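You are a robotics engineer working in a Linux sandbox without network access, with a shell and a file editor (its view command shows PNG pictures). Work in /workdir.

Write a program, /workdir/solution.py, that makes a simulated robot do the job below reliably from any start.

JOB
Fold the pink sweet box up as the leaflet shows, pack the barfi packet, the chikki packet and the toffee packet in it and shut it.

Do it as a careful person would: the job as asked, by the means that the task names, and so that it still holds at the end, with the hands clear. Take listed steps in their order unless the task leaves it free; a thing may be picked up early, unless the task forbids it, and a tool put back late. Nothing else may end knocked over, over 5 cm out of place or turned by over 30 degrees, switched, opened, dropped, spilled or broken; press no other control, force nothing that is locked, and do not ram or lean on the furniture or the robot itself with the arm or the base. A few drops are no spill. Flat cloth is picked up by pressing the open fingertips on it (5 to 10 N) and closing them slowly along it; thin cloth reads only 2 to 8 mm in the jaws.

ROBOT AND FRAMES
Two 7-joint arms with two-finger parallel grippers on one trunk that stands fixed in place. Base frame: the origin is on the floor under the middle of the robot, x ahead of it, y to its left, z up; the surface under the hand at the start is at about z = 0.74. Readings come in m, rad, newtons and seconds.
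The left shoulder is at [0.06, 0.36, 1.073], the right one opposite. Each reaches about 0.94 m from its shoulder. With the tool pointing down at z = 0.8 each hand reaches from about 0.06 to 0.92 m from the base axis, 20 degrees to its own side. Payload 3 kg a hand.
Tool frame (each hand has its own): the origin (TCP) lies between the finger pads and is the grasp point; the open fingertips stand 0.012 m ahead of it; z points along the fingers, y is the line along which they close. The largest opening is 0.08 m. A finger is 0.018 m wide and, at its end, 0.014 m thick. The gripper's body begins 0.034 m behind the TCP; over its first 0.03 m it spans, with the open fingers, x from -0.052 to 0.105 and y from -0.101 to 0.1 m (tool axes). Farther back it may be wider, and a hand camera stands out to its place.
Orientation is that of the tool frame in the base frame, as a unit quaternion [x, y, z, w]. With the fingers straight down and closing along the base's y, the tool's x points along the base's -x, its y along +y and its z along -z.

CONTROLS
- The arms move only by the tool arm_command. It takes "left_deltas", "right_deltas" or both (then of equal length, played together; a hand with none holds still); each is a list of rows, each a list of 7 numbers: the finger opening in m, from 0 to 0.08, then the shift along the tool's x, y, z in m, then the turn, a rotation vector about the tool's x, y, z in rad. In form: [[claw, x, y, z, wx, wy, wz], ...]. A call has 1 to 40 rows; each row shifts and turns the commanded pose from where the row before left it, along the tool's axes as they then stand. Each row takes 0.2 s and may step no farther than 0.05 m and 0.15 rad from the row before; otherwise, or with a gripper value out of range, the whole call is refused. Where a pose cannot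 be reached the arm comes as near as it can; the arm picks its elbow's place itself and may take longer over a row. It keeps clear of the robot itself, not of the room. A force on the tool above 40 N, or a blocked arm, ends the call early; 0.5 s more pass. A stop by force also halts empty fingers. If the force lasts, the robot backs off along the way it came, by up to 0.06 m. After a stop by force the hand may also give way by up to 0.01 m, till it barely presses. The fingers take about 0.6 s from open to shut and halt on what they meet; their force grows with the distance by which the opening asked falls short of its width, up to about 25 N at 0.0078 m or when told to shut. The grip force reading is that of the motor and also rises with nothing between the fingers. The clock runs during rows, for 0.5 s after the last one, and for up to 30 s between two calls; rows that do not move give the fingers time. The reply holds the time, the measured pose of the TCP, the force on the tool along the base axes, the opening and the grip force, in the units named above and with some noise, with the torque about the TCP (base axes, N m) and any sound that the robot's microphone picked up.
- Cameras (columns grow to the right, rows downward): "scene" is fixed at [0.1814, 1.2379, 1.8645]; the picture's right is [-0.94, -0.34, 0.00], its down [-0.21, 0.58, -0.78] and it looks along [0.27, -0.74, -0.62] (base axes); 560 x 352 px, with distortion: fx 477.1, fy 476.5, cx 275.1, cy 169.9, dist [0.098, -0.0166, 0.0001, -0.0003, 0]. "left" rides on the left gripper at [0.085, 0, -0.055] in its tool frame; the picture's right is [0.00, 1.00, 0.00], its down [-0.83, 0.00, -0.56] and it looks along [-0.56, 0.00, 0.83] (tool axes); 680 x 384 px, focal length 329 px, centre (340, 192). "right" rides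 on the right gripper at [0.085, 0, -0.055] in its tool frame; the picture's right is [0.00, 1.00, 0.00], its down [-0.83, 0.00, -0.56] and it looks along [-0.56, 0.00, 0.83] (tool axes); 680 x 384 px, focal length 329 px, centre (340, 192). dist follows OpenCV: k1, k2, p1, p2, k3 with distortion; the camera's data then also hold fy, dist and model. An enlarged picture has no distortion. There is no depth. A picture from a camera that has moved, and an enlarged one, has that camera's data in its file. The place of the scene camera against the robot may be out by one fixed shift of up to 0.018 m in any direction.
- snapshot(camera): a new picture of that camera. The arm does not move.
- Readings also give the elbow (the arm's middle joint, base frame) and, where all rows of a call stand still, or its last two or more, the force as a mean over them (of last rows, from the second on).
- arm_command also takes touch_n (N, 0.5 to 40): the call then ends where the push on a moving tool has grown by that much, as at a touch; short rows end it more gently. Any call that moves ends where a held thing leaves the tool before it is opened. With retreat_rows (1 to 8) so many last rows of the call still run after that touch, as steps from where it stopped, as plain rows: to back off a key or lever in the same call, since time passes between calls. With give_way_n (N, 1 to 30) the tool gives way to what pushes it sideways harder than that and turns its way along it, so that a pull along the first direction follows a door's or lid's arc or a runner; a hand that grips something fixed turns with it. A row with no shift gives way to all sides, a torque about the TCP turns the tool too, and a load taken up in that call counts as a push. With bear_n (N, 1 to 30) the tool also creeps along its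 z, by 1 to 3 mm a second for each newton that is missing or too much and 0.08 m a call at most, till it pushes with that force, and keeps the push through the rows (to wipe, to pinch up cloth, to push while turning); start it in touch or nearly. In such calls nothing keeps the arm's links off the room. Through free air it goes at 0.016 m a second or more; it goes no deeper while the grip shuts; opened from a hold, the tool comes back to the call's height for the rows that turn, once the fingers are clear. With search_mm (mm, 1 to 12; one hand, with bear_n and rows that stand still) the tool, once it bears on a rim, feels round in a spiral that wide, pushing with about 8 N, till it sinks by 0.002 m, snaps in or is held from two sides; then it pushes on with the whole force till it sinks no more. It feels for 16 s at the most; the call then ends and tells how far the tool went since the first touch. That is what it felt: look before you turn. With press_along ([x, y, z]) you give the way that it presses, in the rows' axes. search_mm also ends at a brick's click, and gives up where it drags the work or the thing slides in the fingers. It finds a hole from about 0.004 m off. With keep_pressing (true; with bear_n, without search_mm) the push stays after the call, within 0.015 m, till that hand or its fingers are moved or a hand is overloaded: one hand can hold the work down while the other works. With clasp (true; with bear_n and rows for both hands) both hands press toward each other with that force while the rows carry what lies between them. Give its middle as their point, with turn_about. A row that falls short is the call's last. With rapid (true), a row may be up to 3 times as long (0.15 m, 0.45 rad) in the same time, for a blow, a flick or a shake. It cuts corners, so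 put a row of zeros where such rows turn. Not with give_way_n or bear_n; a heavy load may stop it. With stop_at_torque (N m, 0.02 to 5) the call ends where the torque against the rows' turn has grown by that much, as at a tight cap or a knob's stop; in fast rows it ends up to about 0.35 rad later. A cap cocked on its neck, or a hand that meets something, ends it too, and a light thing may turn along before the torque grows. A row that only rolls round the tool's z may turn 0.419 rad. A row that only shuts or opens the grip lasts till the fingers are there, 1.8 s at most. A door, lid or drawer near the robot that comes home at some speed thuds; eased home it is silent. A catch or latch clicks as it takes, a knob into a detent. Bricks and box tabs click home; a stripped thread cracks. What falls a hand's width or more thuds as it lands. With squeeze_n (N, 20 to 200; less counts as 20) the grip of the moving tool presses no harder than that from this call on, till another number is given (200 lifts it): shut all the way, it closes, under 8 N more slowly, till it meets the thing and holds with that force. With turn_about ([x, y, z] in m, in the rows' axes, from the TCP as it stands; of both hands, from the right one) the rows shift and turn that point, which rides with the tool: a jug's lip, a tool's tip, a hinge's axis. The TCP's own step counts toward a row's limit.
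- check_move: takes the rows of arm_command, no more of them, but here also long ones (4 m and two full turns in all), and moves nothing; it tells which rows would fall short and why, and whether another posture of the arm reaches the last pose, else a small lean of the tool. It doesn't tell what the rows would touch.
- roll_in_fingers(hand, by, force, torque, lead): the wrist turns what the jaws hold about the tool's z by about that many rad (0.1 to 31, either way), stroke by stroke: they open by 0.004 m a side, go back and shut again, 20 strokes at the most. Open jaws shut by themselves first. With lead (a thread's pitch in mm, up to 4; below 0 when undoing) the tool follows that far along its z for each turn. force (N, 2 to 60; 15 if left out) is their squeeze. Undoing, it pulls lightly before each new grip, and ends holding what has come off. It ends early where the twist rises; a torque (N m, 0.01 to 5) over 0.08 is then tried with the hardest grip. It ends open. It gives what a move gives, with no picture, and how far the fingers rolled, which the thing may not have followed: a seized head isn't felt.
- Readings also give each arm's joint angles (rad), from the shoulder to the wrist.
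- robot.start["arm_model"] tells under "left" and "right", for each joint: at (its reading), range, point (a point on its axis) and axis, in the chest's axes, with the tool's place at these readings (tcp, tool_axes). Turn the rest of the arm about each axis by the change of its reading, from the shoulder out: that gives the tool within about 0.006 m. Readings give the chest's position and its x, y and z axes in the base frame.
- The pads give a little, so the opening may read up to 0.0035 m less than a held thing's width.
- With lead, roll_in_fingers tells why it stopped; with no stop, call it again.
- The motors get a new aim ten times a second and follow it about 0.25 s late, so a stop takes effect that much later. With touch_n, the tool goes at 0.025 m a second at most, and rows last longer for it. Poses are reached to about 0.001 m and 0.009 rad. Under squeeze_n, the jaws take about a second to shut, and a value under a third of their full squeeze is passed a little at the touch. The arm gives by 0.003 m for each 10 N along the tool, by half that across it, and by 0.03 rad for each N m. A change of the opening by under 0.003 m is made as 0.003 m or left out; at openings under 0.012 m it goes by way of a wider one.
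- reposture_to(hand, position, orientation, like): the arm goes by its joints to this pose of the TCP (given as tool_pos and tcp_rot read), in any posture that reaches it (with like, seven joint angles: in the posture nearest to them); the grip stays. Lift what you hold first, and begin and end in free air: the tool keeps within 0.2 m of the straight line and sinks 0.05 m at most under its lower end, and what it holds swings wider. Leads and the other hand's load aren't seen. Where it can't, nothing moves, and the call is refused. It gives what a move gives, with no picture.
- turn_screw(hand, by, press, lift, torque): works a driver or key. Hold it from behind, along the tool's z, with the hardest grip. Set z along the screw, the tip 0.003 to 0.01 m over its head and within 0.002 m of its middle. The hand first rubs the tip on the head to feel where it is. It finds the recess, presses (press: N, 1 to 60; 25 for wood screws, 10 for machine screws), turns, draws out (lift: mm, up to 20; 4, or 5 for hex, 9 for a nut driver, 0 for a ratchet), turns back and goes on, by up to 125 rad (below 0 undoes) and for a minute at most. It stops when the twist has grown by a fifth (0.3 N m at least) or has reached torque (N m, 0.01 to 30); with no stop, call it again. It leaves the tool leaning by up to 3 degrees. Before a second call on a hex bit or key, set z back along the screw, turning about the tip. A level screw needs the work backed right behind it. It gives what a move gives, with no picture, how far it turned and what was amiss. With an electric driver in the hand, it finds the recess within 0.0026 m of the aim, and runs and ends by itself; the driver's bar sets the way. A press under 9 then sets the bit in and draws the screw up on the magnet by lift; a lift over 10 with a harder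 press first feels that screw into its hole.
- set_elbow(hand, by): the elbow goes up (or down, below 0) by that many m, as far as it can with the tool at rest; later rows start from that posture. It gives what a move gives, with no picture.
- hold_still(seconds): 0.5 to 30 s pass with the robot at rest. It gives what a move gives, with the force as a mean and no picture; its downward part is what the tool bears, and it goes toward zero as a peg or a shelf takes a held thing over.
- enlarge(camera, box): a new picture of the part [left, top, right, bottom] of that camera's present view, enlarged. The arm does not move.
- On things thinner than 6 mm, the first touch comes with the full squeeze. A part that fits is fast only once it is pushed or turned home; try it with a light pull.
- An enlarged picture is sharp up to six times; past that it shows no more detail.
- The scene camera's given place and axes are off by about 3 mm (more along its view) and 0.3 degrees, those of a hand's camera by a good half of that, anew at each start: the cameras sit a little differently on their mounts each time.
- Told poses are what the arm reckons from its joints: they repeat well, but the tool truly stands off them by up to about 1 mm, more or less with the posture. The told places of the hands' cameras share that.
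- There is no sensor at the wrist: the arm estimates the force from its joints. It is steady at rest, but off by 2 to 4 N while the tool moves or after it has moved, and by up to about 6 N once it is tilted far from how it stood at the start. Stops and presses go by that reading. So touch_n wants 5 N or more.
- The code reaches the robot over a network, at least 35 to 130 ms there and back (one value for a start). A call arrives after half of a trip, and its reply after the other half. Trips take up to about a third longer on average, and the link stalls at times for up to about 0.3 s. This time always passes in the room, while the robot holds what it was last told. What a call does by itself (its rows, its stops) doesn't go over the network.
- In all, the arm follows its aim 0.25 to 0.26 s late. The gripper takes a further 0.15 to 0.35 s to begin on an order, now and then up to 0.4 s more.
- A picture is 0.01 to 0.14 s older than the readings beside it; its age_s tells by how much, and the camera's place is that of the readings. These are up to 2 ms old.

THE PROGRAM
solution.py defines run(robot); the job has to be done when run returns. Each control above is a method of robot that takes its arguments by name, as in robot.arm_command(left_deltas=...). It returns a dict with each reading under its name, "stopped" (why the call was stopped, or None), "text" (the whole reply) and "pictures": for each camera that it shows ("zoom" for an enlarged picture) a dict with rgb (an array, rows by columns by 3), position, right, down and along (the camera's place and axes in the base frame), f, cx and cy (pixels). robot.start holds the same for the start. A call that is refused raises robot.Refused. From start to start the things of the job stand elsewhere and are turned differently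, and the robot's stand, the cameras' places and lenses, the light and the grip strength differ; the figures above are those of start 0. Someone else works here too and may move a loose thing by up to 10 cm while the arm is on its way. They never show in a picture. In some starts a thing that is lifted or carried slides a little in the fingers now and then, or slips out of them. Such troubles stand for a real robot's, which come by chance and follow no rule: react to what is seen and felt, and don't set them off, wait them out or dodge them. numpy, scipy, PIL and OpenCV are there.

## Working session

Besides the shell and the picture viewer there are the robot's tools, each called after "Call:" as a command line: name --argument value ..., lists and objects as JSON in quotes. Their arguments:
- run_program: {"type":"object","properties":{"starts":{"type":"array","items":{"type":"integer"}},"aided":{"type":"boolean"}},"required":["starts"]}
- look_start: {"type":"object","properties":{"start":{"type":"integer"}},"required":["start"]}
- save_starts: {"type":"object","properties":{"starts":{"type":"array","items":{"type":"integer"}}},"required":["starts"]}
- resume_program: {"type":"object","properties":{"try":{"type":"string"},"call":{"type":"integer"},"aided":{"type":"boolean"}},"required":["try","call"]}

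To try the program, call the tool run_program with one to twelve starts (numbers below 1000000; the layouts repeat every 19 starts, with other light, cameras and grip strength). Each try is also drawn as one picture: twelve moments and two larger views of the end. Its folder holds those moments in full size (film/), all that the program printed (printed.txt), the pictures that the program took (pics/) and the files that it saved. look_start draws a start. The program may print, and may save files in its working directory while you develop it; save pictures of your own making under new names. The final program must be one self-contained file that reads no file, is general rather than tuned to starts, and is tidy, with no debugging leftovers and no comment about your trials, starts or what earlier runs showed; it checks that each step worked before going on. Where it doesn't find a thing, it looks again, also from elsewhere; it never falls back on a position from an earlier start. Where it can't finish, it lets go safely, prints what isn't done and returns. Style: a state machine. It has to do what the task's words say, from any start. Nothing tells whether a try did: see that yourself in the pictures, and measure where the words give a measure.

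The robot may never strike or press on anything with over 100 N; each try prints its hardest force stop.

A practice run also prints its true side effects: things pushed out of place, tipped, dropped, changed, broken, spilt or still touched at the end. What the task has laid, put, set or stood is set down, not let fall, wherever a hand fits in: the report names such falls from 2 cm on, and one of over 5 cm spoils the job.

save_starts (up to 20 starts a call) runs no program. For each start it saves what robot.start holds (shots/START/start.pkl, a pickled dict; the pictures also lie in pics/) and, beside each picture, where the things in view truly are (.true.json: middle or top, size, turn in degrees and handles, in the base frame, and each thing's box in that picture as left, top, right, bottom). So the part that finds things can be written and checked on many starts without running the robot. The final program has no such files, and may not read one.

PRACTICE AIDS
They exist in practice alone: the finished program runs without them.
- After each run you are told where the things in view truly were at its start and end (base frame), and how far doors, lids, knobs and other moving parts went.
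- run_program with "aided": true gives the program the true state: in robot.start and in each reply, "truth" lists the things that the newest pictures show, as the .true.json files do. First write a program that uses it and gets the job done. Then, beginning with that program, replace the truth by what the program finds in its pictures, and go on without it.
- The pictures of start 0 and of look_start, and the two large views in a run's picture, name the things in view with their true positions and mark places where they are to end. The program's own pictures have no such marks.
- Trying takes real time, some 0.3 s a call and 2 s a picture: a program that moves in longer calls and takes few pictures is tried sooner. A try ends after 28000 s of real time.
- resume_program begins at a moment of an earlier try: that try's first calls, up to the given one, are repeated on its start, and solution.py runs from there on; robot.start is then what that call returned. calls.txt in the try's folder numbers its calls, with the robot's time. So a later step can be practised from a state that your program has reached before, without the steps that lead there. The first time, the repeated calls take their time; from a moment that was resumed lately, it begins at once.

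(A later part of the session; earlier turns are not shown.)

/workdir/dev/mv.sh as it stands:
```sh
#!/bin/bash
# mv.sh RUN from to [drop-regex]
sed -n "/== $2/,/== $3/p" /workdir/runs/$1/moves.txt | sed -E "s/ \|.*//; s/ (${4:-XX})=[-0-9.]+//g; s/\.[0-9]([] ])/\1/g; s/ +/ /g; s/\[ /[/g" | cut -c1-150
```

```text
truly, at the end (base frame, m): pink sweet box right wall top middle [0.557, 0.074, 0.813], turned to 89.9 degrees (shut 90.0, open 0.0); pink sweet box left wall top middle [0.545, 0.254, 0.813], turned to 90.3 degrees (shut 90.0, open 0.0); pink sweet box right lid wing middle [0.558, 0.082, 0.784], turned to 89.8 degrees (shut 90.0, open 0.0); pink sweet box right outer wall middle [0.557, 0.071, 0.777], turned to 89.6 degrees (shut 90.0, open 0.0); pink sweet box left lid wing middle [0.548, 0.246, 0.784], turned to 89.9 degrees (shut 90.0, open 0.0); pink sweet box left outer wall middle [0.545, 0.257, 0.777], turned to 89.6 degrees (shut 90.0, open 0.0); pink sweet box right inner wall middle [0.557, 0.078, 0.778], turned to 89.5 degrees (shut 90.0, open 0.0); pink sweet box left inner wall middle [0.546, 0.25, 0.778], turned to 89.1 degrees (shut 90.0, open 0.0); pink sweet box lid middle [0.552, 0.164, 0.811], turned to 90.9 degrees (shut 90.0, open 0.0); pink sweet box back wall middle [0.604, 0.167, 0.777], turned to 91.0 degrees (shut 90.0, open 0.0); pink sweet box tuck flap middle [0.5, 0.161, 0.777], turned to 88.8 degrees (shut 90.0, open 0.0); pink sweet box front wall middle [0.497, 0.16, 0.777], turned to 89.3 degrees (shut 90.0, open 0.0); sweets board middle [0.494, -0.276, 0.745], turned -39.0 degrees; sweet box leaflet middle [0.887, 0.058, 0.873], turned -104.0 degrees
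truly, parts that move: pink sweet box back wall turns from 90 (shut) to 0 (open) degrees: -0 at the start, -0 to 148.6 on the way, 91 at the end; pink sweet box lid turns from 90 (shut) to 0 (open) degrees: -0 at the start, -107.3 to 90.9 on the way, 90.9 at the end; pink sweet box left back ear turns from 90 (shut) to 0 (open) degrees: 0 at the start, -28.9 to 146.2 on the way, 89.5 at the end; pink sweet box left lid wing turns from 90 (shut) to 0 (open) degrees: 0 at the start, -1.1 to 152.9 on the way, 89.9 at the end; pink sweet box right back ear turns from 90 (shut) to 0 (open) degrees: 0 at the start, -28.9 to 146 on the way, 89.5 at the end; pink sweet box left outer wall turns from 90 (shut) to 0 (open) degrees: -0 at the start, -0 to 90.4 on the way, 89.6 at the end; pink sweet box right lid wing turns from 90 (shut) to 0 (open) degrees: 0 at the start, -1.4 to 153 on the way, 89.8 at the end; pink sweet box right outer wall turns from 90 (shut) to 0 (open) degrees: -0 at the start, -0.1 to 90.4 on the way, 89.6 at the end
The box is packed and shut.

start 26: the program ran to its end; ended at 998 s after 616 calls; force stops 0; side effects: none; picture: runs/056_start26/film.png
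truly, at the start (base frame, m): pink sweet box middle [0.571, 0.001, 0.741], turned -103.0 degrees; barfi packet middle [0.555, -0.308, 0.758], turned -153.0 degrees; pink sweet box inside top [0.575, 0.0, 0.743], turned -103.0 degrees; chikki packet middle [0.594, -0.384, 0.758], turned -153.0 degrees; toffee packet middle [0.632, -0.46, 0.758], turned -153.0 degrees; pink sweet box front wall middle [0.484, 0.021, 0.741], turned to 0.0 degrees (shut 90.0, open 0.0); pink sweet box right front ear middle [0.461, -0.091, 0.741], turned to -0.0 degrees (shut 90.0, open 0.0); pink sweet box left front ear middle [0.51, 0.131, 0.741], turned to -0.0 degrees (shut 90.0, open 0.0); pink sweet box right outer wall middle [0.543, -0.125, 0.741], turned to -0.0 degrees (shut 90.0, open 0.0); sweets board middle [0.594, -0.384, 0.745], turned -153.0 degrees; pink sweet box left outer wall middle [0.6, 0.127, 0.741], turned to -0.0 degrees (shut 90.0, open 0.0); pink sweet box back wall middle [0.659, -0.018, 0.741], turned to -0.0 degrees (shut 90.0, open 0.0); pink sweet box right wall top middle [0.535, -0.163, 0.741], turned to 0.0 degrees (shut 90.0, open 0.0); pink sweet box left wall top middle [0.608, 0.165, 0.741], turned to 0.0 degrees (shut 90.0, open 0.0); pink sweet box right back ear middle [0.633, -0.129, 0.741], turned to 0.0 degrees (shut 90.0, open 0.0); pink sweet box right inner wall middle [0.526, -0.2, 0.741], turned to 0.0 degrees (shut 90.0, open 0.0)
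truly, at the end (base frame, m): pink sweet box middle [0.557, 0.162, 0.741], turned -91.0 degrees; barfi packet middle [0.564, 0.163, 0.751], turned 89.0 degrees; pink sweet box inside top [0.561, 0.162, 0.743], turned -91.0 degrees; chikki packet middle [0.561, 0.167, 0.767], turned 89.0 degrees; toffee packet middle [0.632, -0.46, 0.758], turned -153.0 degrees; pink sweet box right lid wing middle [0.646, 0.08, 0.858], turned to 91.8 degrees (shut 90.0, open 0.0); pink sweet box left lid wing middle [0.648, 0.245, 0.858], turned to 85.7 degrees (shut 90.0, open 0.0); pink sweet box right wall top middle [0.555, 0.072, 0.813], turned to 89.9 degrees (shut 90.0, open 0.0); pink sweet box left wall top middle [0.558, 0.252, 0.813], turned to 89.5 degrees (shut 90.0, open 0.0); pink sweet box right outer wall middle [0.555, 0.069, 0.777], turned to 89.6 degrees (shut 90.0, open 0.0); pink sweet box left outer wall middle [0.558, 0.256, 0.777], turned to 89.6 degrees (shut 90.0, open 0.0); pink sweet box right inner wall middle [0.555, 0.076, 0.778], turned to 89.5 degrees (shut 90.0, open 0.0); pink sweet box right back ear middle [0.585, 0.072, 0.776], turned to 89.5 degrees (shut 90.0, open 0.0); pink sweet box left inner wall middle [0.558, 0.249, 0.778], turned to 89.9 degrees (shut 90.0, open 0.0); pink sweet box right front ear middle [0.525, 0.072, 0.776], turned to 89.5 degrees (shut 90.0, open 0.0); pink sweet box left back ear middle [0.588, 0.252, 0.776], turned to 89.5 degrees (shut 90.0, open 0.0)
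truly, parts that move: pink sweet box front wall turns from 90 (shut) to 0 (open) degrees: 0 at the start, 0 to 141.5 on the way, 89.7 at the end; pink sweet box right front ear turns from 90 (shut) to 0 (open) degrees: -0 at the start, -1 to 149.1 on the way, 89.5 at the end; pink sweet box left front ear turns from 90 (shut) to 0 (open) degrees: -0 at the start, -10.5 to 146.2 on the way, 89.5 at the end; pink sweet box right outer wall turns from 90 (shut) to 0 (open) degrees: -0 at the start, -0 to 90.4 on the way, 89.6 at the end; pink sweet box left outer wall turns from 90 (shut) to 0 (open) degrees: -0 at the start, -0 to 90.4 on the way, 89.6 at the end; pink sweet box back wall turns from 90 (shut) to 0 (open) degrees: -0 at the start, -0 to 148.7 on the way, 89.7 at the end; pink sweet box right wall top turns from 90 (shut) to 0 (open) degrees: 0 at the start, -0.3 to 99.4 on the way, 89.9 at the end; pink sweet box left wall top turns from 90 (shut) to 0 (open) degrees: 0 at the start, 0 to 99.3 on the way, 89.5 at the end
pack the toffee packet: a move was stopped: stopped in row 3 (right hand): the arm was blocked (forearm on something outside); the commanded pose is now the measured one
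pack the toffee packet: a move was stopped: stopped in row 4 (right hand): the arm was blocked (forearm on something outside); the commanded pose is now the measured one
pack the toffee packet: a move was stopped: stopped in row 4 (right hand): the arm was blocked; the commanded pose is now the measured one
pack the toffee packet: a move was stopped: stopped in row 2 (right hand): the arm was blocked (forearm on something outside); the commanded pose is now the measured one
pack the toffee packet: a move was stopped: stopped in row 2 (right hand): the arm was blocked; the commanded pose is now the measured one
pack the toffee packet: a move was stopped: stopped in row 2 (right hand): the arm was blocked (forearm on something outside); the commanded pose is now the measured one
pack the toffee packet: a move was stopped: stopped in row 2 (right hand): the arm was blocked; the commanded pose is now the measured one
Not done: pack the toffee packet and what follows.

start 28: the program ran to its end; ended at 926 s after 575 calls; force stops 0; side effects: none; picture: runs/056_start28/film.png
truly, at the start (base frame, m): pink sweet box middle [0.506, 0.162, 0.741], turned -46.0 degrees; barfi packet middle [0.426, -0.218, 0.758], turned -147.0 degrees; pink sweet box inside top [0.509, 0.165, 0.743], turned -46.0 degrees; chikki packet middle [0.472, -0.29, 0.758], turned -147.0 degrees; toffee packet middle [0.518, -0.361, 0.758], turned -147.0 degrees; sweets board middle [0.472, -0.29, 0.745], turned -147.0 degrees; pink sweet box back wall middle [0.571, 0.224, 0.741], turned to -0.0 degrees (shut 90.0, open 0.0); pink sweet box front wall middle [0.442, 0.1, 0.741], turned to 0.0 degrees (shut 90.0, open 0.0); pink sweet box left outer wall middle [0.417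, 0.255, 0.741], turned to -0.0 degrees (shut 90.0, open 0.0); pink sweet box left back ear middle [0.491, 0.305, 0.741], turned to 0.0 degrees (shut 90.0, open 0.0); pink sweet box left front ear middle [0.364, 0.183, 0.741], turned to -0.0 degrees (shut 90.0, open 0.0); pink sweet box left wall top middle [0.39, 0.283, 0.741], turned to 0.0 degrees (shut 90.0, open 0.0); pink sweet box right outer wall middle [0.596, 0.069, 0.741], turned to -0.0 degrees (shut 90.0, open 0.0); pink sweet box right back ear middle [0.649, 0.141, 0.741], turned to 0.0 degrees (shut 90.0, open 0.0); pink sweet box right front ear middle [0.522, 0.019, 0.741], turned to -0.0 degrees (shut 90.0, open 0.0); pink sweet box lid middle [0.635, 0.285, 0.741], turned to -0.0 degrees (shut 90.0, open 0.0)
truly, at the end (base frame, m): pink sweet box middle [0.542, 0.167, 0.741], turned -90.0 degrees; barfi packet middle [0.551, 0.165, 0.751], turned 88.0 degrees; pink sweet box inside top [0.546, 0.167, 0.743], turned -90.0 degrees; chikki packet middle [0.472, -0.29, 0.758], turned -147.0 degrees; toffee packet middle [0.518, -0.361, 0.758], turned -147.0 degrees; pink sweet box right lid wing middle [0.634, 0.085, 0.858], turned to 90.3 degrees (shut 90.0, open 0.0); pink sweet box left lid wing middle [0.633, 0.249, 0.858], turned to 90.5 degrees (shut 90.0, open 0.0); pink sweet box right wall top middle [0.542, 0.076, 0.813], turned to 81.6 degrees (shut 90.0, open 0.0); pink sweet box left wall top middle [0.541, 0.257, 0.813], turned to 90.3 degrees (shut 90.0, open 0.0); pink sweet box right outer wall middle [0.542, 0.073, 0.777], turned to 89.7 degrees (shut 90.0, open 0.0); pink sweet box left outer wall middle [0.541, 0.26, 0.777], turned to 89.6 degrees (shut 90.0, open 0.0); pink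 sweet box right inner wall middle [0.542, 0.08, 0.779], turned to 97.8 degrees (shut 90.0, open 0.0); pink sweet box right back ear middle [0.573, 0.077, 0.776], turned to 89.5 degrees (shut 90.0, open 0.0); pink sweet box left back ear middle [0.571, 0.257, 0.776], turned to 89.5 degrees (shut 90.0, open 0.0); pink sweet box left inner wall middle [0.541, 0.253, 0.778], turned to 89.1 degrees (shut 90.0, open 0.0); pink sweet box right front ear middle [0.512, 0.076, 0.776], turned to 89.5 degrees (shut 90.0, open 0.0)
truly, parts that move: pink sweet box back wall turns from 90 (shut) to 0 (open) degrees: -0 at the start, -0 to 147.7 on the way, 89.1 at the end; pink sweet box front wall turns from 90 (shut) to 0 (open) degrees: 0 at the start, 0 to 141.4 on the way, 90 at the end; pink sweet box left outer wall turns from 90 (shut) to 0 (open) degrees: -0 at the start, -0 to 90.4 on the way, 89.6 at the end; pink sweet box left back ear turns from 90 (shut) to 0 (open) degrees: 0 at the start, -27.3 to 148.1 on the way, 89.5 at the end; pink sweet box left front ear turns from 90 (shut) to 0 (open) degrees: -0 at the start, -10.3 to 146.7 on the way, 89.5 at the end; pink sweet box left wall top turns from 90 (shut) to 0 (open) degrees: 0 at the start, 0 to 99.2 on the way, 90.3 at the end; pink sweet box right outer wall turns from 90 (shut) to 0 (open) degrees: -0 at the start, -0 to 90.4 on the way, 89.7 at the end; pink sweet box right back ear turns from 90 (shut) to 0 (open) degrees: 0 at the start, -27.3 to 146 on the way, 89.5 at the end
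pack the chikki packet: a move was stopped: stopped in row 2 (right hand): the arm was blocked (forearm on something outside); the commanded pose is now the measured one
pack the chikki packet: a move was stopped: stopped in row 3 (right hand): the arm was blocked (forearm on something outside); the commanded pose is now the measured one
pack the chikki packet: a move was stopped: stopped in row 4 (right hand): the arm was blocked (forearm on something outside); the commanded pose is now the measured one
pack the chikki packet: a move was stopped: stopped in row 3 (right hand): the arm was blocked (forearm on something outside); the commanded pose is now the measured one
pack the chikki packet: a move was stopped: stopped in row 2 (right hand): the arm was blocked (forearm on something outside); the commanded pose is now the measured one
pack the chikki packet: a move was stopped: stopped in row 2 (right hand): the arm was blocked; the commanded pose is now the measured one
pack the chikki packet: a move was stopped: stopped in row 2 (right hand): the arm was blocked (forearm on something outside); the commanded pose is now the measured one
Not done: pack the chikki packet and what follows.

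start 32: the program ran to its end; ended at 128 s after 90 calls; force stops 0; side effects: none; picture: runs/056_start32/film.png
truly, at the start (base frame, m): pink sweet box middle [0.431, 0.059, 0.741], turned -72.0 degrees; barfi packet middle [0.515, -0.452, 0.758], turned -55.0 degrees; pink sweet box inside top [0.435, 0.06, 0.743], turned -72.0 degrees; chikki packet middle [0.585, -0.404, 0.758], turned -55.0 degrees; toffee packet middle [0.655, -0.355, 0.758], turned -55.0 degrees; pink sweet box back wall middle [0.516, 0.087, 0.741], turned to -0.0 degrees (shut 90.0, open 0.0); pink sweet box right back ear middle [0.551, -0.022, 0.741], turned to 0.0 degrees (shut 90.0, open 0.0); pink sweet box right outer wall middle [0.472, -0.064, 0.741], turned to -0.0 degrees (shut 90.0, open 0.0); pink sweet box lid middle [0.6, 0.114, 0.741], turned to -0.0 degrees (shut 90.0, open 0.0); pink sweet box front wall middle [0.346, 0.031, 0.741], turned to 0.0 degrees (shut 90.0, open 0.0); sweets board middle [0.585, -0.404, 0.745], turned -55.0 degrees; pink sweet box right wall top middle [0.484, -0.101, 0.741], turned to 0.0 degrees (shut 90.0, open 0.0); pink sweet box left back ear middle [0.479, 0.195, 0.741], turned to 0.0 degrees (shut 90.0, open 0.0); pink sweet box right lid wing middle [0.633, 0.011, 0.741], turned to 0.0 degrees (shut 90.0, open 0.0); pink sweet box right front ear middle [0.383, -0.077, 0.741], turned to -0.0 degrees (shut 90.0, open 0.0); pink sweet box left outer wall middle [0.391, 0.181, 0.741], turned to -0.0 degrees (shut 90.0, open 0.0)
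truly, at the end (base frame, m): pink sweet box middle [0.256, 0.07, 0.742], turned -73.0 degrees; barfi packet middle [0.515, -0.452, 0.758], turned -55.0 degrees; pink sweet box inside top [0.26, 0.071, 0.743], turned -73.0 degrees; chikki packet middle [0.585, -0.404, 0.758], turned -55.0 degrees; toffee packet middle [0.655, -0.355, 0.758], turned -55.0 degrees; pink sweet box right front ear middle [0.234, -0.056, 0.775], turned to -1.1 degrees (shut 90.0, open 0.0); pink sweet box front wall middle [0.2, 0.052, 0.776], turned to 82.4 degrees (shut 90.0, open 0.0); pink sweet box right outer wall middle [0.295, -0.053, 0.742], turned to 0.1 degrees (shut 90.0, open 0.0); pink sweet box left back ear middle [0.306, 0.205, 0.742], turned to 0.1 degrees (shut 90.0, open 0.0); pink sweet box left wall top middle [0.206, 0.23, 0.742], turned to -0.0 degrees (shut 90.0, open 0.0); pink sweet box left inner wall middle [0.195, 0.267, 0.742], turned to -0.0 degrees (shut 90.0, open 0.0); pink sweet box left front ear middle [0.166, 0.161, 0.775], turned to -1.1 degrees (shut 90.0, open 0.0); pink sweet box left outer wall middle [0.218, 0.193, 0.742], turned to 0.4 degrees (shut 90.0, open 0.0); pink sweet box right wall top middle [0.306, -0.09, 0.742], turned to -0.0 degrees (shut 90.0, open 0.0); pink sweet box left lid wing middle [0.393, 0.226, 0.742], turned to 0.1 degrees (shut 90.0, open 0.0); pink sweet box right inner wall middle [0.318, -0.127, 0.742], turned to -0.0 degrees (shut 90.0, open 0.0)
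truly, parts that move: pink sweet box back wall turns from 90 (shut) to 0 (open) degrees: -0 at the start, -0.3 to 2.5 on the way, 0 at the end; pink sweet box right back ear turns from 90 (shut) to 0 (open) degrees: 0 at the start, 0 to 0.1 on the way, 0.1 at the end; pink sweet box right outer wall turns from 90 (shut) to 0 (open) degrees: -0 at the start, -0 to 0.3 on the way, 0.1 at the end; pink sweet box lid turns from 90 (shut) to 0 (open) degrees: -0 at the start, -0 to -0 on the way, 0 at the end; pink sweet box front wall turns from 90 (shut) to 0 (open) degrees: 0 at the start, 0 to 140.2 on the way, 82.4 at the end; pink sweet box right wall top turns from 90 (shut) to 0 (open) degrees: 0 at the start, 0 to 0 on the way, -0 at the end; pink sweet box left back ear turns from 90 (shut) to 0 (open) degrees: 0 at the start, 0 to 0.1 on the way, 0.1 at the end; pink sweet box right lid wing turns from 90 (shut) to 0 (open) degrees: 0 at the start, 0 to 0.1 on the way, 0.1 at the end
raise the back wall: it found no way there; nothing moved
raise the back wall: it found no way there; nothing moved
raise the back wall: it found no way there; nothing moved
raise the back wall: it found no way there; nothing moved
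raise the back wall: it found no way there; nothing moved
raise the back wall: it found no way there; nothing moved
raise the back wall: it found no way there; nothing moved
raise the back wall: it found no way there; nothing moved
raise the back wall: it found no way there; nothing moved
raise the back wall: it found no way there; nothing moved
Not done: raise the back wall and what follows.
raise the back wall: it found no way there; nothing moved
```

```bash
cd /workdir; for r in 36 21 28; do echo "-- $r"; n=$(grep -m1 -oE "#[0-9]+ the right (forearm|wrist|upper arm) leant" runs/056_start$r/log.txt | grep -oE "[0-9]+"); grep -E "leant" runs/056_start$r/log.txt | grep -oE "[0-9]+ N" | tr '\n' ' '; echo; awk -v n=$n '{split($1,a,"#"); if (a[2]>=n-6 && a[2]<=n+1) print}' runs/056_start$r/moves.txt | sed -E 's/ (B|F|L|T|l[a-z]+|r[a-z]+)=[-0-9.]+//g; s/le\[.*re\[/re[/; s/true.*\|//; s/ +/ /g' | cut -c1-150; done
```

```text
-- 36
23 N 45 N 33 N 50 N 12 N 17 N 23 N 7 N 13 N 36 N 9 N 23 N 40 N 31 N 53 N 13 N 15 N 17 N 31 N 16 N 31 N 51 N 12 N 40 N 
#481 766.0 l[ 33.1 -0.2 200.4] F[-0.1 -0.9 1.1] g80.0 re[ 116.1 -227.9 1365.9] [100. 17. -72. 126. 22. 50. 45.]
#483 769.3 l[ 11.6 259.5 230.8] F[ 0.1 -0.3 -0.9] g80.0 re[ 116.1 -227.9 1365.9] [100. 17. -72. 126. 22. 50. 45.]
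#484 770.9 r[ -18.4 -404.9 319. ] F[ 0.3 0.8 -1.3] g79.8 re[ 148.2 -394.1 1386.2] [ 99. -10. -83. 117. -6. 78. 19.]
#486 772.8 r[ 7.7 -458.9 253.7] F[ 0.6 -0.9 -1.4] g79.8 touch re[ 175. -425.9 1372. ] [ 112. -17. -100. 122. -19. 67. 1.]
#487 774.5 r[ 9.6 -460.8 251.9] F[-0.6 -0.4 -1.7] g79.8 touch re[ 172.9 -413.9 1373.9] [ 115. -14. -104. 122. -17. 66. -1.]
-- 21
42 N 47 N 50 N 17 N 53 N 33 N 46 N 31 N 33 N 25 N 11 N 17 N 37 N 15 N 27 N 28 N 11 N 28 N 33 N 43 N 36 N 13 N 30 N 14 N 19 N 29 N 
#600 986.0 l[ 34.3 1.1 198.6] F[-0.6 -0.6 1.3] g79.9 re[ 114.9 -225.1 1365.2] [100. 18. -71. 126. 23. 50. 45.]
#602 989.4 l[ 10. 260.7 230.5] F[-0.7 -2.4 0.2] g79.9 re[ 114.9 -225.1 1365.2] [100. 18. -71. 126. 23. 50. 45.]
#603 991.1 r[ -18. -406.2 319.5] F[ 0.8 0.5 -1.4] g79.9 re[ 148. -390.8 1386. ] [ 99. -10. -83. 118. -6. 77. 19.]
#605 993.0 r[ 31.6 -427.8 281.5] F[ 0.5 -0.1 0.3] g79.9 touch re[ 199. -427.8 1361.2] [ 123. -20. -108. 113. -17. 74. 25.]
#606 994.7 r[ 34.9 -427.8 280.4] F[ 0.7 -0.2 -1.1] g79.9 touch re[ 197. -416.9 1364.1] [ 127. -18. -112. 113. -14. 72. 24.]
-- 28
46 N 44 N 92 N 24 N 13 N 11 N 46 N 30 N 14 N 32 N 15 N 37 N 21 N 37 N 
#445 737.7 l[ 34.4 0.2 199.2] F[-1.9 1.5 1.2] g79.8 re[ 132.1 -269. 1378. ] [ 88. 9. -58. 128. 10. 48. 54.]
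#447 741.1 l[ 11.9 260.9 231.1] F[-1.9 -0.4 1. ] g79.8 re[ 132.1 -269. 1378. ] [ 88. 9. -58. 128. 10. 48. 54.]
#448 742.7 r[ -9.4 -406.4 320.2] F[ 0.2 -1.5 -1.2] g79.6 re[ 137. -355.8 1389.9] [ 77. -3. -64. 118. 1. 77. 14.]
#450 744.7 r[ -56.9 -443.9 231.4] F[ 0.6 -0.7 -0.7] g79.6 touch re[ 119.9 -427.2 1387.1] [ 77. -16. -64. 138. -17. 60. 4.]
#451 746.8 r[ -62.2 -443.6 223.6] F[-0.2 -0.9 -3. ] g79.6 touch re[ 117.1 -417.9 1389. ] [ 73. -14. -60. 140. -17. 58. 2.]
```

```bash
cd /workdir && head -30 runs/056_start32/log.txt | cut -c1-150; dev/mv.sh 056_start32 "fold the front" "raise the back" | head -30
```

```text
== find the blank #0 t=0
  look#3l 0.77 at [428.6  60.1] 18.2 true[ 1.9 -2. ] 0.1  3.6s
== calibrate the cameras #3 t=2
  look#6l 0.98 at [427.9  60.6] 18.1 true[ 2.5 -2.8] 0.2 lbe=3/0 rbe=3/0 
  calib z 740.4 true[ 1.  -0.9] 0.2 [-0.58, 1.18, 2.25, 0.01, 0.07, -0.05] [0.74, -1.04, 2.54, 0.01, -0.01, 0.09] [np.float64(0.98), np.float64(0.81),
== lift the front wall #14 t=24
  look#16r 0.97 at [430.4  58.5] 18.2 true[ 0.7 -0. ] 0.1 F=1 
  look#22r 0.97 at [430.4  58.5] 18.2 true[0.7 0.1] 0.1  
  look#30r 0.97 at [431.4  58.4] 18.6 true[0.7 0. ] 0.1 F=15 
== fold the front wall #30 t=48
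  look#32r 0.97 at [431.4  58.5] 18.6 true[ 0.6 -0. ] 0.2 F=15 
  look#40r 0.97 at [430.6  59. ] 18.6 true[ 0.5 -0.1] 0.2  
  look#46r 0.82 at [431.4  59.8] 18.7 true[-0.  -1.3] 0.3 F=96/82 
== raise the back wall #46 t=82
  look#51l 0.94 at [430.2  59.2] 18.8 true[ 0.7 -0.5] 0.1 B=-1 
  look#55l 0.97 at [429.7  59. ] 18.8 true[ 1.2 -0.5] 0.1  
   >> #58 left hand out of reach, approached as far as the arm can: row 15 (row 15: joint 2, 4 at its end (1 is at the shoulder); short by 0.007 m and
   >> #59 left hand out of reach, approached as far as the arm can: row 1 (row 1: joint 2, 4 at its end (1 is at the shoulder); short by 0.009 m and 0
   >> #60 left hand out of reach, approached as far as the arm can: row 1 (row 1: joint 2, 4 at its end (1 is at the shoulder); short by 0.011 m and 0
   >> #61 left hand out of reach, approached as far as the arm can: row 1 (row 1: joint 2, 4 at its end (1 is at the shoulder); short by 0.011 m and 0
   >> #62 left hand out of reach, approached as far as the arm can: row 1 (row 1: joint 2, 4 at its end (1 is at the shoulder); short by 0.031 m and 0
!! raise the back wall: it found no way there; nothing moved
   >> #64 left hand out of reach, approached as far as the arm can: row 1 (row 1: joint 2, 4 at its end (1 is at the shoulder); short by 0.031 m and 0
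!! raise the back wall: it found no way there; nothing moved
   >> #66 left hand out of reach, approached as far as the arm can: row 1 (row 1: joint 2, 4 at its end (1 is at the shoulder); short by 0.031 m and 0
!! raise the back wall: it found no way there; nothing moved
   >> #68 left hand out of reach, approached as far as the arm can: row 1 (row 1: joint 2, 4 at its end (1 is at the shoulder); short by 0.031 m and 0
!! raise the back wall: it found no way there; nothing moved
   >> #70 left hand out of reach, approached as far as the arm can: row 1 (row 1: joint 2, 4 at its end (1 is at the shoulder); short by 0.031 m and 0
!! raise the back wall: it found no way there; nothing moved
== fold the front wall
#31 49 r[-54 -192 229] F[-1 -0 0] g80 F=15 true[0 0. ] 0.1
#33 51 l[57 50 50. ] F[0 0 1] g80 F=15 true[-0 0] 0.1
#34 53 l[135. 55. 12] F[0 1 1] g80 true[-0 0] 0.1
#35 55 l[135 54 5] F[0 0 1] g80 touch true[-0 0] 0.1
#36 56 l[135 54 4] F[0 1 21. ] g80 true[-0 0] 0.1
#37 57 l[135 54 4] F[-0 2 26] g80 true[-0 0] 0.1
#38 58 l[135 54 4] F[1 -0 23] g80 true[-0 0] 0.1
#39 59 r[-54 -192 230. ] F[-0 -1 0] g80 true[-0 0] 0.1
#41 63 r[-184 -49 2] F[-1 0 1] g80 F=15 true[0 -0] 0.2
#42 69 r[-63 -49 41] F[-10 -1 5] g78 B=2 F=138 lfe=-3 rfe=-3 true[1 -0] 0.4
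#44 79 r[-125 -50 95] F[0 0 -0] g80 F=82 true[1. -0] 0.4
#45 82 r[-54. -193 230] F[-0 1 -0] g80 F=82 true[1. -0] 0.4
== raise the back wall
```

```bash
cd /workdir && ls && wc -l src/*.py && cat src/e_job.py
```

```text
dev
pics
runs
shots
solution.py
src
start0
  127 src/a_model.py
  202 src/b_arms.py
  374 src/c_vision.py
  349 src/d_folds.py
  458 src/e_job.py
   92 src/z_dev.py
 1602 total


# ---------------------------------------------------------------- the job

SIDE_PANELS = ("outer wall", "wall top", "inner wall")
OPEN_SHAPES = [{"lid": lid, "flap": -1.1 * lid} for lid in (-65, -30, 0)]
LID_SHAPES = [{"lid": lid, "flap": flap} for lid, flap in ((90, 88), (62, 105), (25, 76), (-15, 74), (-60, 71))]
TRIES = 7

Step = namedtuple("Step", "name is_done action")


class Job:
    """The steps of the job. Each has a check, which looks at the box, and an action."""

    def __init__(self, robot):
        self.robot, self.arms, self.card = robot, Arms(robot), Card()
        self.mounts = {side: np.zeros(6) for side in NAME}
        self.holder, self.grip = None, None
        self.leaflet, self.calibrated = None, False
        self.seated, self.handled, self.on_rim = set(), set(), None

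    def steps(self):
        def fold(name, watcher, creases, span, least, action, *args):
            return Step(name, lambda: self.look(watcher, creases, span) >= least, lambda: action(*args))

        yield Step("find the blank", lambda: self.leaflet is not None, self.survey)
        yield Step("calibrate the cameras", lambda: self.calibrated, self.calibrate)
        box = self.arms.box
        roomy = np.linalg.norm(box.to_base((-180, 40, 0))[:2] - LEFT_SHOULDER) > 295
        side = LEFT if box.yaw < -5 and roomy else RIGHT
        yield fold("lift the front wall", side, ["front"], (0, 100), 6, self.lift_front, side)
        yield fold("fold the front wall", side, ["front"], (0, 100), 70, self.fold_front, side)
        yield fold("raise the back wall", LEFT, ["back"], (0, 100), 37, self.raise_back)
        yield fold("fold the back wall", LEFT, ["back"], (20, 100), 70, self.fold_back)
        for side in (RIGHT, LEFT):
            for ear, action in (("back ear", fold_back_ear), ("front ear", fold_front_ear)):
                crease = f"{NAME[side]} {ear}"
                yield fold(f"fold the {crease}", side, [crease], (-30, 100), 60, self.fold_ear, side, crease, action)
        yield fold("straighten the back wall", LEFT, ["back"], (40, 100), 81, self.straighten_back)
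        for side in (LEFT, RIGHT):
            yield Step(f"roll the {NAME[side]} wall", lambda: self.is_rolled(side), lambda: self.roll(side))
        for side in (RIGHT, LEFT):
            crease = f"{NAME[side]} wing"
            yield fold(f"fold the {crease}", side, [crease], (0, 110), 78, self.fold_wing, side)
        yield Step("fold the flap", lambda: self.lid_angle(OPEN_SHAPES) < -52, self.fold_flap)
        for level, packet in enumerate(PACKETS):
            yield Step(f"pack the {packet.name} packet", lambda: self.is_packed(packet),
                       lambda: self.pack(packet, level))
        yield Step("tuck the flap in", lambda: self.lid_angle(LID_SHAPES) > 50, self.tuck)
        yield Step("press the lid shut", lambda: self.lid_angle(LID_SHAPES) > 87, self.press_shut)

    # ---- looking

    def picture(self, side):
        hands = [(*self.arms.measured(s), hand_blocks(self.arms.width(s))) for s in NAME]
        data = self.robot.snapshot(camera=NAME[side])["pictures"][NAME[side]]
        return Picture(data, self.mounts[side], hands)

    def view(self, side, eye, azimuth, pitch):
        """Take a picture from a place in the base frame."""
        box = self.arms.box
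        self.arms.travel(side, camera_pose(box.from_base(eye), azimuth - box.yaw, pitch))
        return self.picture(side)

    def park(self, side, *place):
        arms = self.arms
        p, R = arms.aimed(side)
        if side == RIGHT and (arms.box.axes @ R)[1, 0] > 0.3:
            arms.move(side, (p + 60 * (Z - V), facing(180), None))
        arms.travel(side, arms.lookout(side, *place))
        if "meet the other arm" in arms.reply["text"]:
            arms.nudge(side, 70 * side * V + 20 * Z, step=15)
            arms.travel(side, arms.lookout(side, *place))
        elif "at its end" in arms.reply["text"]:
            arms.reposture(side, *arms.lookout(side, *place)[:2])

    def look(self, side, creases=(), span=None, shapes=({},)):
        """Find the box with this hand's camera; gives the fold of the creases named."""
        if side == self.holder:
            self.let_go()
        for place in ((), (260, 330), (150, 380)):
            self.park(side, *place)
            box, share = self.card.locate(self.arms.box, self.picture(side), creases, span, shapes)
            if share > 0.45:
                self.arms.box = box
                return box.angles[creases[0]] if creases else None
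        raise Failed("the box is not to be seen")

    def expect(self, angles):
        self.arms.box = self.arms.box.folded(angles)

    # ---- holding the box

    def let_go(self):
        arms, side, grip = self.arms, self.holder, self.grip
        self.holder = self.grip = None
        if side:
            if grip != "press":
                arms.bear_down(side, 0, rounds=1)
                arms.set_jaws(side, 30)
            arms.rise(side, 180)
            arms.move(side, pose((-50, 180 * side, 210), facing(90 * side, 0, 10 * side)))
            self.park(side)

    def press(self, side, u, v, R, newtons, opening=80):
        if (self.holder, self.grip) == (side, "press"):
            self.arms.rise(side, 60)
        else:
            self.let_go()
        self.holder, self.grip = side, "press"
        self.arms.press_on(side, u, v, R, newtons, opening)

    def pinch(self, side, v, lean, station, newtons=12, opening=45):
        """Hold the box by its front wall, and slide it to the station."""
        arms, R = self.arms, facing(90 * side, 0, lean * side)
        if (self.holder, self.grip) != (side, v) or arms.width(side) < 1.5:
            self.let_go()
            self.park(side)
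            arms.settle(side)
            u = -59 - 50 * cos(arms.box.angles["front"])
            arms.travel(side, pose((-65, 170 * side, 210), R, opening), pose((-62, v * side, 180), R),
                        pose((u, v * side, 110), R))
            self.holder, self.grip = side, "press"
            before = arms.box
            self.look(-side)
            if np.linalg.norm(arms.box.origin - before.origin) > 8:
                raise Failed("the box has been moved")
            touched = arms.move(side, pose((u, v * side, 46), R), step=5, touch_n=6)
            z = arms.where(side)[2] + 2 if touched else 46
            if z > 58:
                raise Failed("the fingers did not get round the front wall")
            arms.move(side, pose((-55, v * side, z), R, 0))
            self.grip = v
            if arms.width(side) > 6:
                arms.wait(1)
            if not 1.5 < arms.width(side) < 6:
                raise Failed("the front wall is not between the fingers")
            self.expect({"front": 89.5})
        self.slide(pose((-55, v * side, max(47, arms.where(side)[2])), R), *station)
        if newtons:
            arms.bear_down(side, newtons)
        self.look(-side)
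        arms.settle(-side)

    def slide(self, grip, x, y):
        """Draw the box back, across, square and forward, which keeps it off the leaflet."""
        arms, side = self.arms, self.holder
        (x0, y0, _), yaw = arms.box.origin, arms.box.yaw
        if max(abs(x - x0), abs(y - y0), 3 * abs(yaw)) > 12:
            for place in ((min(x, x0), y0, yaw), (min(x, x0), y, yaw), (min(x, x0), y, 0), (x, y, 0)):
                arms.box = arms.box.placed(*place)
                arms.move_both({side: [grip], -side: [arms.lookout(-side)]}, step=12, swing=2.3)

    def clear_hands(self):
        """Let go of everything and take both hands out of the way."""
        arms = self.arms
        if arms.carrying and arms.width(RIGHT) > 8:
            arms.nudge(RIGHT, -arms.where(RIGHT)[2] * Z, step=5, touch_n=6)
            arms.put_down(RIGHT)
        arms.carrying = False
        for side in sorted(NAME, key=lambda s: s == self.holder):
            if side == self.holder:
                self.let_go()
            elif arms.where(side)[2] < 220:
                arms.set_jaws(side, min(80, arms.width(side) + 12))
                arms.nudge(side, -70 * arms.aimed(side)[1][:, 2], step=15)
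                arms.rise(side, 260)
            self.park(side)

    # ---- the tray

    def survey(self):
        arms = self.arms
        arms.rise(RIGHT, 280)
        for x, y in ((400, 130), (380, 260), (480, 0)):
            picture = self.view(LEFT, (x, y, arms.box.origin[2] + 440), 180, 22)
            middle = pink_middle(picture, arms.box.origin[2])
            if middle is not None:
                box, share = self.card.locate(Box(middle, 0), picture, shift=140, swing=180)
                if share > 0.7:
                    arms.box = box
                    self.leaflet = leaflet_foot(picture, self.card.faces(box, picture), 90, 420)
                    return
        raise Failed("the blank is not to be seen")

    def calibrate(self):
        """Two views of the flat blank from each hand show how the cameras sit on their mounts."""
        arms, views = self.arms, []
        for side in (LEFT, RIGHT):
            self.park(-side, 330, 260)
            views.append((side, self.view(side, arms.box.origin + (-110, 0, 340), 180, 22)))
            self.park(side)
            views.append((side, self.picture(side)))
        self.park(LEFT)
        box, mounts = self.card.calibrate(self.card.locate(arms.box, views[0][1])[0], views)
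        self.calibrated = all(self.card.evidence(box, picture)[1] > 0.75 for _, picture in views)
        if self.calibrated:
            arms.box, self.mounts = box, mounts
        else:
            self.look(LEFT)

    def lift_front(self, side):
        self.press(-side, 60, -50 * side, facing(-90 * side, 0, -15 * side), 27)
        self.look(side)
        lift_edge(self.arms, side, (-HINGE_U, 40 * side), -U, 70.4, facing(90 * side), 10, 80, 45, 0.2)
        self.expect({"front": 13})

    def fold_front(self, side):
        self.press(-side, 135, -55 * side, facing(-90 * side, 0, -15 * side), 25)
        self.look(side)
        push_front_over(self.arms, side)
        self.expect({"front": 83})

    def raise_back(self):
        arms = self.arms
        self.pinch(RIGHT, 62, 18, (min(535, self.leaflet - 322), 180), newtons=0)
        hook_back_up(arms)
        arms.set_jaws(RIGHT, 30)
        self.grip = "press"
        arms.rise(RIGHT, 110)
        arms.press_on(RIGHT, -26, -70, facing(180, 2, -15), 20, opening=0)
        swing_back_up(arms)
        self.expect({"back": 46, "front": 83})

    def fold_back(self):
        self.let_go()
        self.press(RIGHT, 0, -200, facing(-90), 25)
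        self.look(LEFT)
        push_back_over(self.arms)
        self.expect({"back": 82})

    def hold_for(self, side):
        """The other hand holds the tray where this one has room at its side."""
        self.pinch(-side, 62, 18, (585, 265 if side == RIGHT else 180))

    def fold_ear(self, side, crease, action):
        self.hold_for(side)
        action(self.arms, side)
        self.expect({crease: 85, "back": 72})

    def straighten_back(self):
        self.hold_for(LEFT)
        pull_back_upright(self.arms, LEFT)
        self.expect({"back": 85})

    def is_rolled(self, side):
        creases = [f"{NAME[side]} {part}" for part in SIDE_PANELS]
        if self.look(side, creases, (0, 90)) < 80:
            return False
        self.expect(dict.fromkeys(creases + [f"{NAME[side]} {end} ear" for end in ("front", "back")], 90))
        return side in self.seated

    def roll(self, side):
        arms = self.arms
        self.hold_for(side)
        arms.sounds = ""
        if arms.box.angles[f"{NAME[side]} outer wall"] < 80:
            self.seated.discard(side)
            arms.move(side, pose((0, 270 * side, 170), facing(180), 65))
            raise_side(arms, side)
            crease_wall_top(arms, side)
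        else:
            arms.move(side, pose((-10, 180 * side, 150), facing(180), 40), pose((-4, 88 * side, 110), facing(180)))
        seat_wall(arms, side)
        arms.move(side, pose((-10, 180 * side, 150), facing(180)), step=25)
        if "click" in arms.sounds:
            self.seated.add(side)
        self.expect({f"{NAME[side]} {part}": 90 for part in SIDE_PANELS})

    # ---- the lid

    def lid_station(self):
        return np.clip(self.leaflet - 215, 500, 560), 165

    def fold_wing(self, side):
        self.pinch(-side, *((62, 18) if side == RIGHT else (28, 8)), self.lid_station())
        fold_wing(self.arms, side)
        self.expect({f"{NAME[side]} wing": 90})

    def fold_flap(self):
        self.pinch(RIGHT, 28, 8, self.lid_station())
        fold_flap(self.arms)
        self.expect({"lid": -65, "flap": 71})

    def lid_angle(self, shapes):
        self.look(LEFT, shapes=shapes)
        return self.arms.box.angles["lid"]

    def tuck(self):
        """The right hand holds the tray only until the lid comes up."""
        arms = self.arms
        self.park(RIGHT)
        if arms.box.angles["lid"] < -45:
            self.pinch(RIGHT, 33, 8, self.lid_station(), opening=26)
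        lid = catch_lid(arms)
        if self.holder:
            arms.bear_down(RIGHT, 0, rounds=1)
            arms.set_jaws(RIGHT, 30)
            self.holder = self.grip = None
            arms.rise(RIGHT, 95)
            arms.move(RIGHT, pose((-100, -60, 100), facing(-90, 0, -8)), pose((-100, -220, 180), facing(-90)))
        tuck_flap(arms, lid)

    def press_shut(self):
        if self.arms.box.angles["lid"] > 50:
            press_lid(self.arms)
        else:
            self.tuck()

    # ---- the packets

    def is_packed(self, packet):
        """The wrapper's colour shows within the box's opening, and none of it over the rim."""
        if packet not in self.handled:
            return False
        self.look(LEFT)
        box, grid = self.arms.box, plan_grid(-75, 50, -115, 115, RIM_Z + HALF_CARD, 2)
        opening = (np.abs(grid[..., :2]) < (51, 85)).all(-1)
        for eye, azimuth, pitch in (((-25, 0, 290), 180, 15), ((0, 130, 280), 90, 25)):
            picture = self.view(LEFT, box.to_base(eye), azimuth + box.yaw, pitch)
            coloured = picture.sample(picture.project(box.to_base(grid)), packet.wrapper(picture))[..., 0] > 0.3
            if (coloured & opening).sum() > 70:
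                outside = grid[coloured & ~opening]
                self.on_rim = outside.mean(0) if len(outside) > 15 else None
                return self.on_rim is None
        self.on_rim = None
        return False

    def find(self, packet):
        """Look over the table for the packet, then measure it from near by, twice if it glares."""
        z = self.arms.box.origin[2] + 25
        for x, y in ((470, -240), (560, -130), (570, -260), (430, -20)):
            rough, share = packet.spot(self.view(RIGHT, (x, y, z + 380), 180, 20), (x + 140, y, z), 320)
            if share < 0.55:
                continue
            azimuth = (rough[3] - 70) % 180 + 70
            for back, pitch, least in ((90, 28, 0.55), (0, 12, 0.25)):
                eye = rough[:3] + vec(back * cos(azimuth), back * sin(azimuth), 240)
                place, share = packet.spot(self.view(RIGHT, eye, azimuth, pitch), rough[:3], 150)
                if share > least:
                    return place
        return None

    def move_box(self, x, y):
        self.park(RIGHT)
        self.pinch(LEFT, 62, 18, (x, y), newtons=0)
        self.let_go()

    def pack(self, packet, level):
        """The lowest packet is held by one end with the other hanging down, to reach the floor."""
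        arms = self.arms
        self.let_go()
        x, y = self.lid_station()
        if packet not in self.handled and arms.box.origin[1] > y + 40:
            self.move_box(x, y)
        self.handled.add(packet)
        self.park(LEFT, 260, 230)
        if self.on_rim is not None:
            sweep_rim(arms, self.on_rim[0])
            self.park(RIGHT)
            return
        place = self.find(packet)
        if place is None or (np.abs(arms.box.from_base(place[:3]))[:2] < (170, 205)).all():
            self.move_box(min(x, 530), y + 80)
            raise Failed(f"the {packet.name} packet does not lie in the open")
        offset, pitch = (42, 15) if level == 0 else (0, 0)
        self.pick(packet, place, offset, pitch)
        self.put(packet, offset, (41, 36, 43)[level])

    def pick(self, packet, place, offset, pitch):
        arms = self.arms
        azimuth = (place[3] - 70) % 180 + 70 - arms.box.yaw
        along = vec(cos(azimuth), sin(azimuth), 0)
        R = tilt(facing(azimuth), -along, pitch)
        top = arms.box.from_base(place[:3])
        p = top - offset * along
        arms.travel(RIGHT, pose(p + 110 * Z, R, packet.width + 22), pose(p + 45 * Z, R))
        self.check_place(packet, place)
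        arms.move(RIGHT, pose(p + 8 * Z, R), step=15)
        free = arms.torque(RIGHT)
        arms.move(RIGHT, pose(p - 18 * Z, R), step=2, touch_n=6)
        if arms.where(RIGHT)[2] > p[2] - 6:
            arms.bear_down(RIGHT, 8, rounds=1)
            away = np.sign(np.cross(arms.torque(RIGHT) - free, Z) @ R[:, 1]) * R[:, 1]
            arms.move(RIGHT, pose(p + 45 * Z, R), step=15)
            self.check_place(packet, place)
            drag_packet(arms, top, facing(azimuth), 22 * away)
            raise Failed(f"the fingers had no room beside the {packet.name} packet")
        arms.nudge(RIGHT, 6.5 * Z)
        arms.set_jaws(RIGHT, 0, squeeze_n=20)
        arms.carrying = True
        arms.rise(RIGHT, 85)
        self.check_grip(packet)

    def check_place(self, packet, place):
        again, share = packet.fit(self.picture(RIGHT), place)
        if share < 0.25 or np.linalg.norm((again - place)[:2]) > 7:
            raise Failed(f"the {packet.name} packet has been moved")

    def check_grip(self, packet):
        if abs(self.arms.width(RIGHT) - packet.width) > 6:
            raise Failed(f"the {packet.name} packet is not in the fingers")

    def put(self, packet, offset, height):
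        arms, R, p = self.arms, facing(90, -7), vec(5, -offset, height)
        arms.move(RIGHT, pose((-30, -250, 90), R), step=30)
        for _ in range(3):
            self.look(LEFT)
            self.check_grip(packet)
            arms.travel(RIGHT, pose((-20, -220, 140), R), pose(p - 100 * R[:, 2], R))
            self.check_grip(packet)
            arms.move(RIGHT, pose(p - 55 * R[:, 2], R), step=12)
            arms.move(RIGHT, pose(p, R), step=4, touch_n=6)
            if arms.where(RIGHT)[2] < height + 18:
                arms.put_down(RIGHT)
                arms.move(RIGHT, pose(p - 130 * R[:, 2], R), step=20)
                arms.move(RIGHT, pose((-30, -250, 220), facing(150)))
                return
            arms.move(RIGHT, pose(p - 110 * R[:, 2], R), pose((-30, -250, 140), R), step=20)
        raise Failed(f"the {packet.name} packet does not go into the box")


# ---------------------------------------------------------------- the state machine

State = Enum("State", "NEXT CHECK ACT RECOVER FINISH END")


def run(robot):
    """Each step: look, act, check by looking again. After a trouble the hands are cleared first."""
    job = Job(robot)
    steps, state = job.steps(), State.NEXT
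    while state is not State.END:
        try:
            if state is State.NEXT:
                step, tries, troubles = next(steps, None), 0, 0
                state = State.CHECK if step else State.FINISH
            elif state is State.CHECK:
                if step.is_done() and tries > 0:
                    state = State.NEXT
                else:
                    state = State.ACT if tries < TRIES else State.FINISH
            elif state is State.ACT:
                tries += 1
                step.action()
                state = State.CHECK
            elif state is State.RECOVER:
                job.clear_hands()
                state = State.CHECK
            elif state is State.FINISH:
                print(f"Not done: {step.name} and what follows." if step else "The box is packed and shut.")
                state = State.END
                job.clear_hands()
        except (Failed, robot.Refused) as trouble:
            print(f"{step.name if step else 'finish'}: {trouble}")
            troubles += 1
            if state is not State.END:
                state = State.RECOVER if troubles <= TRIES + 2 else State.FINISH
```

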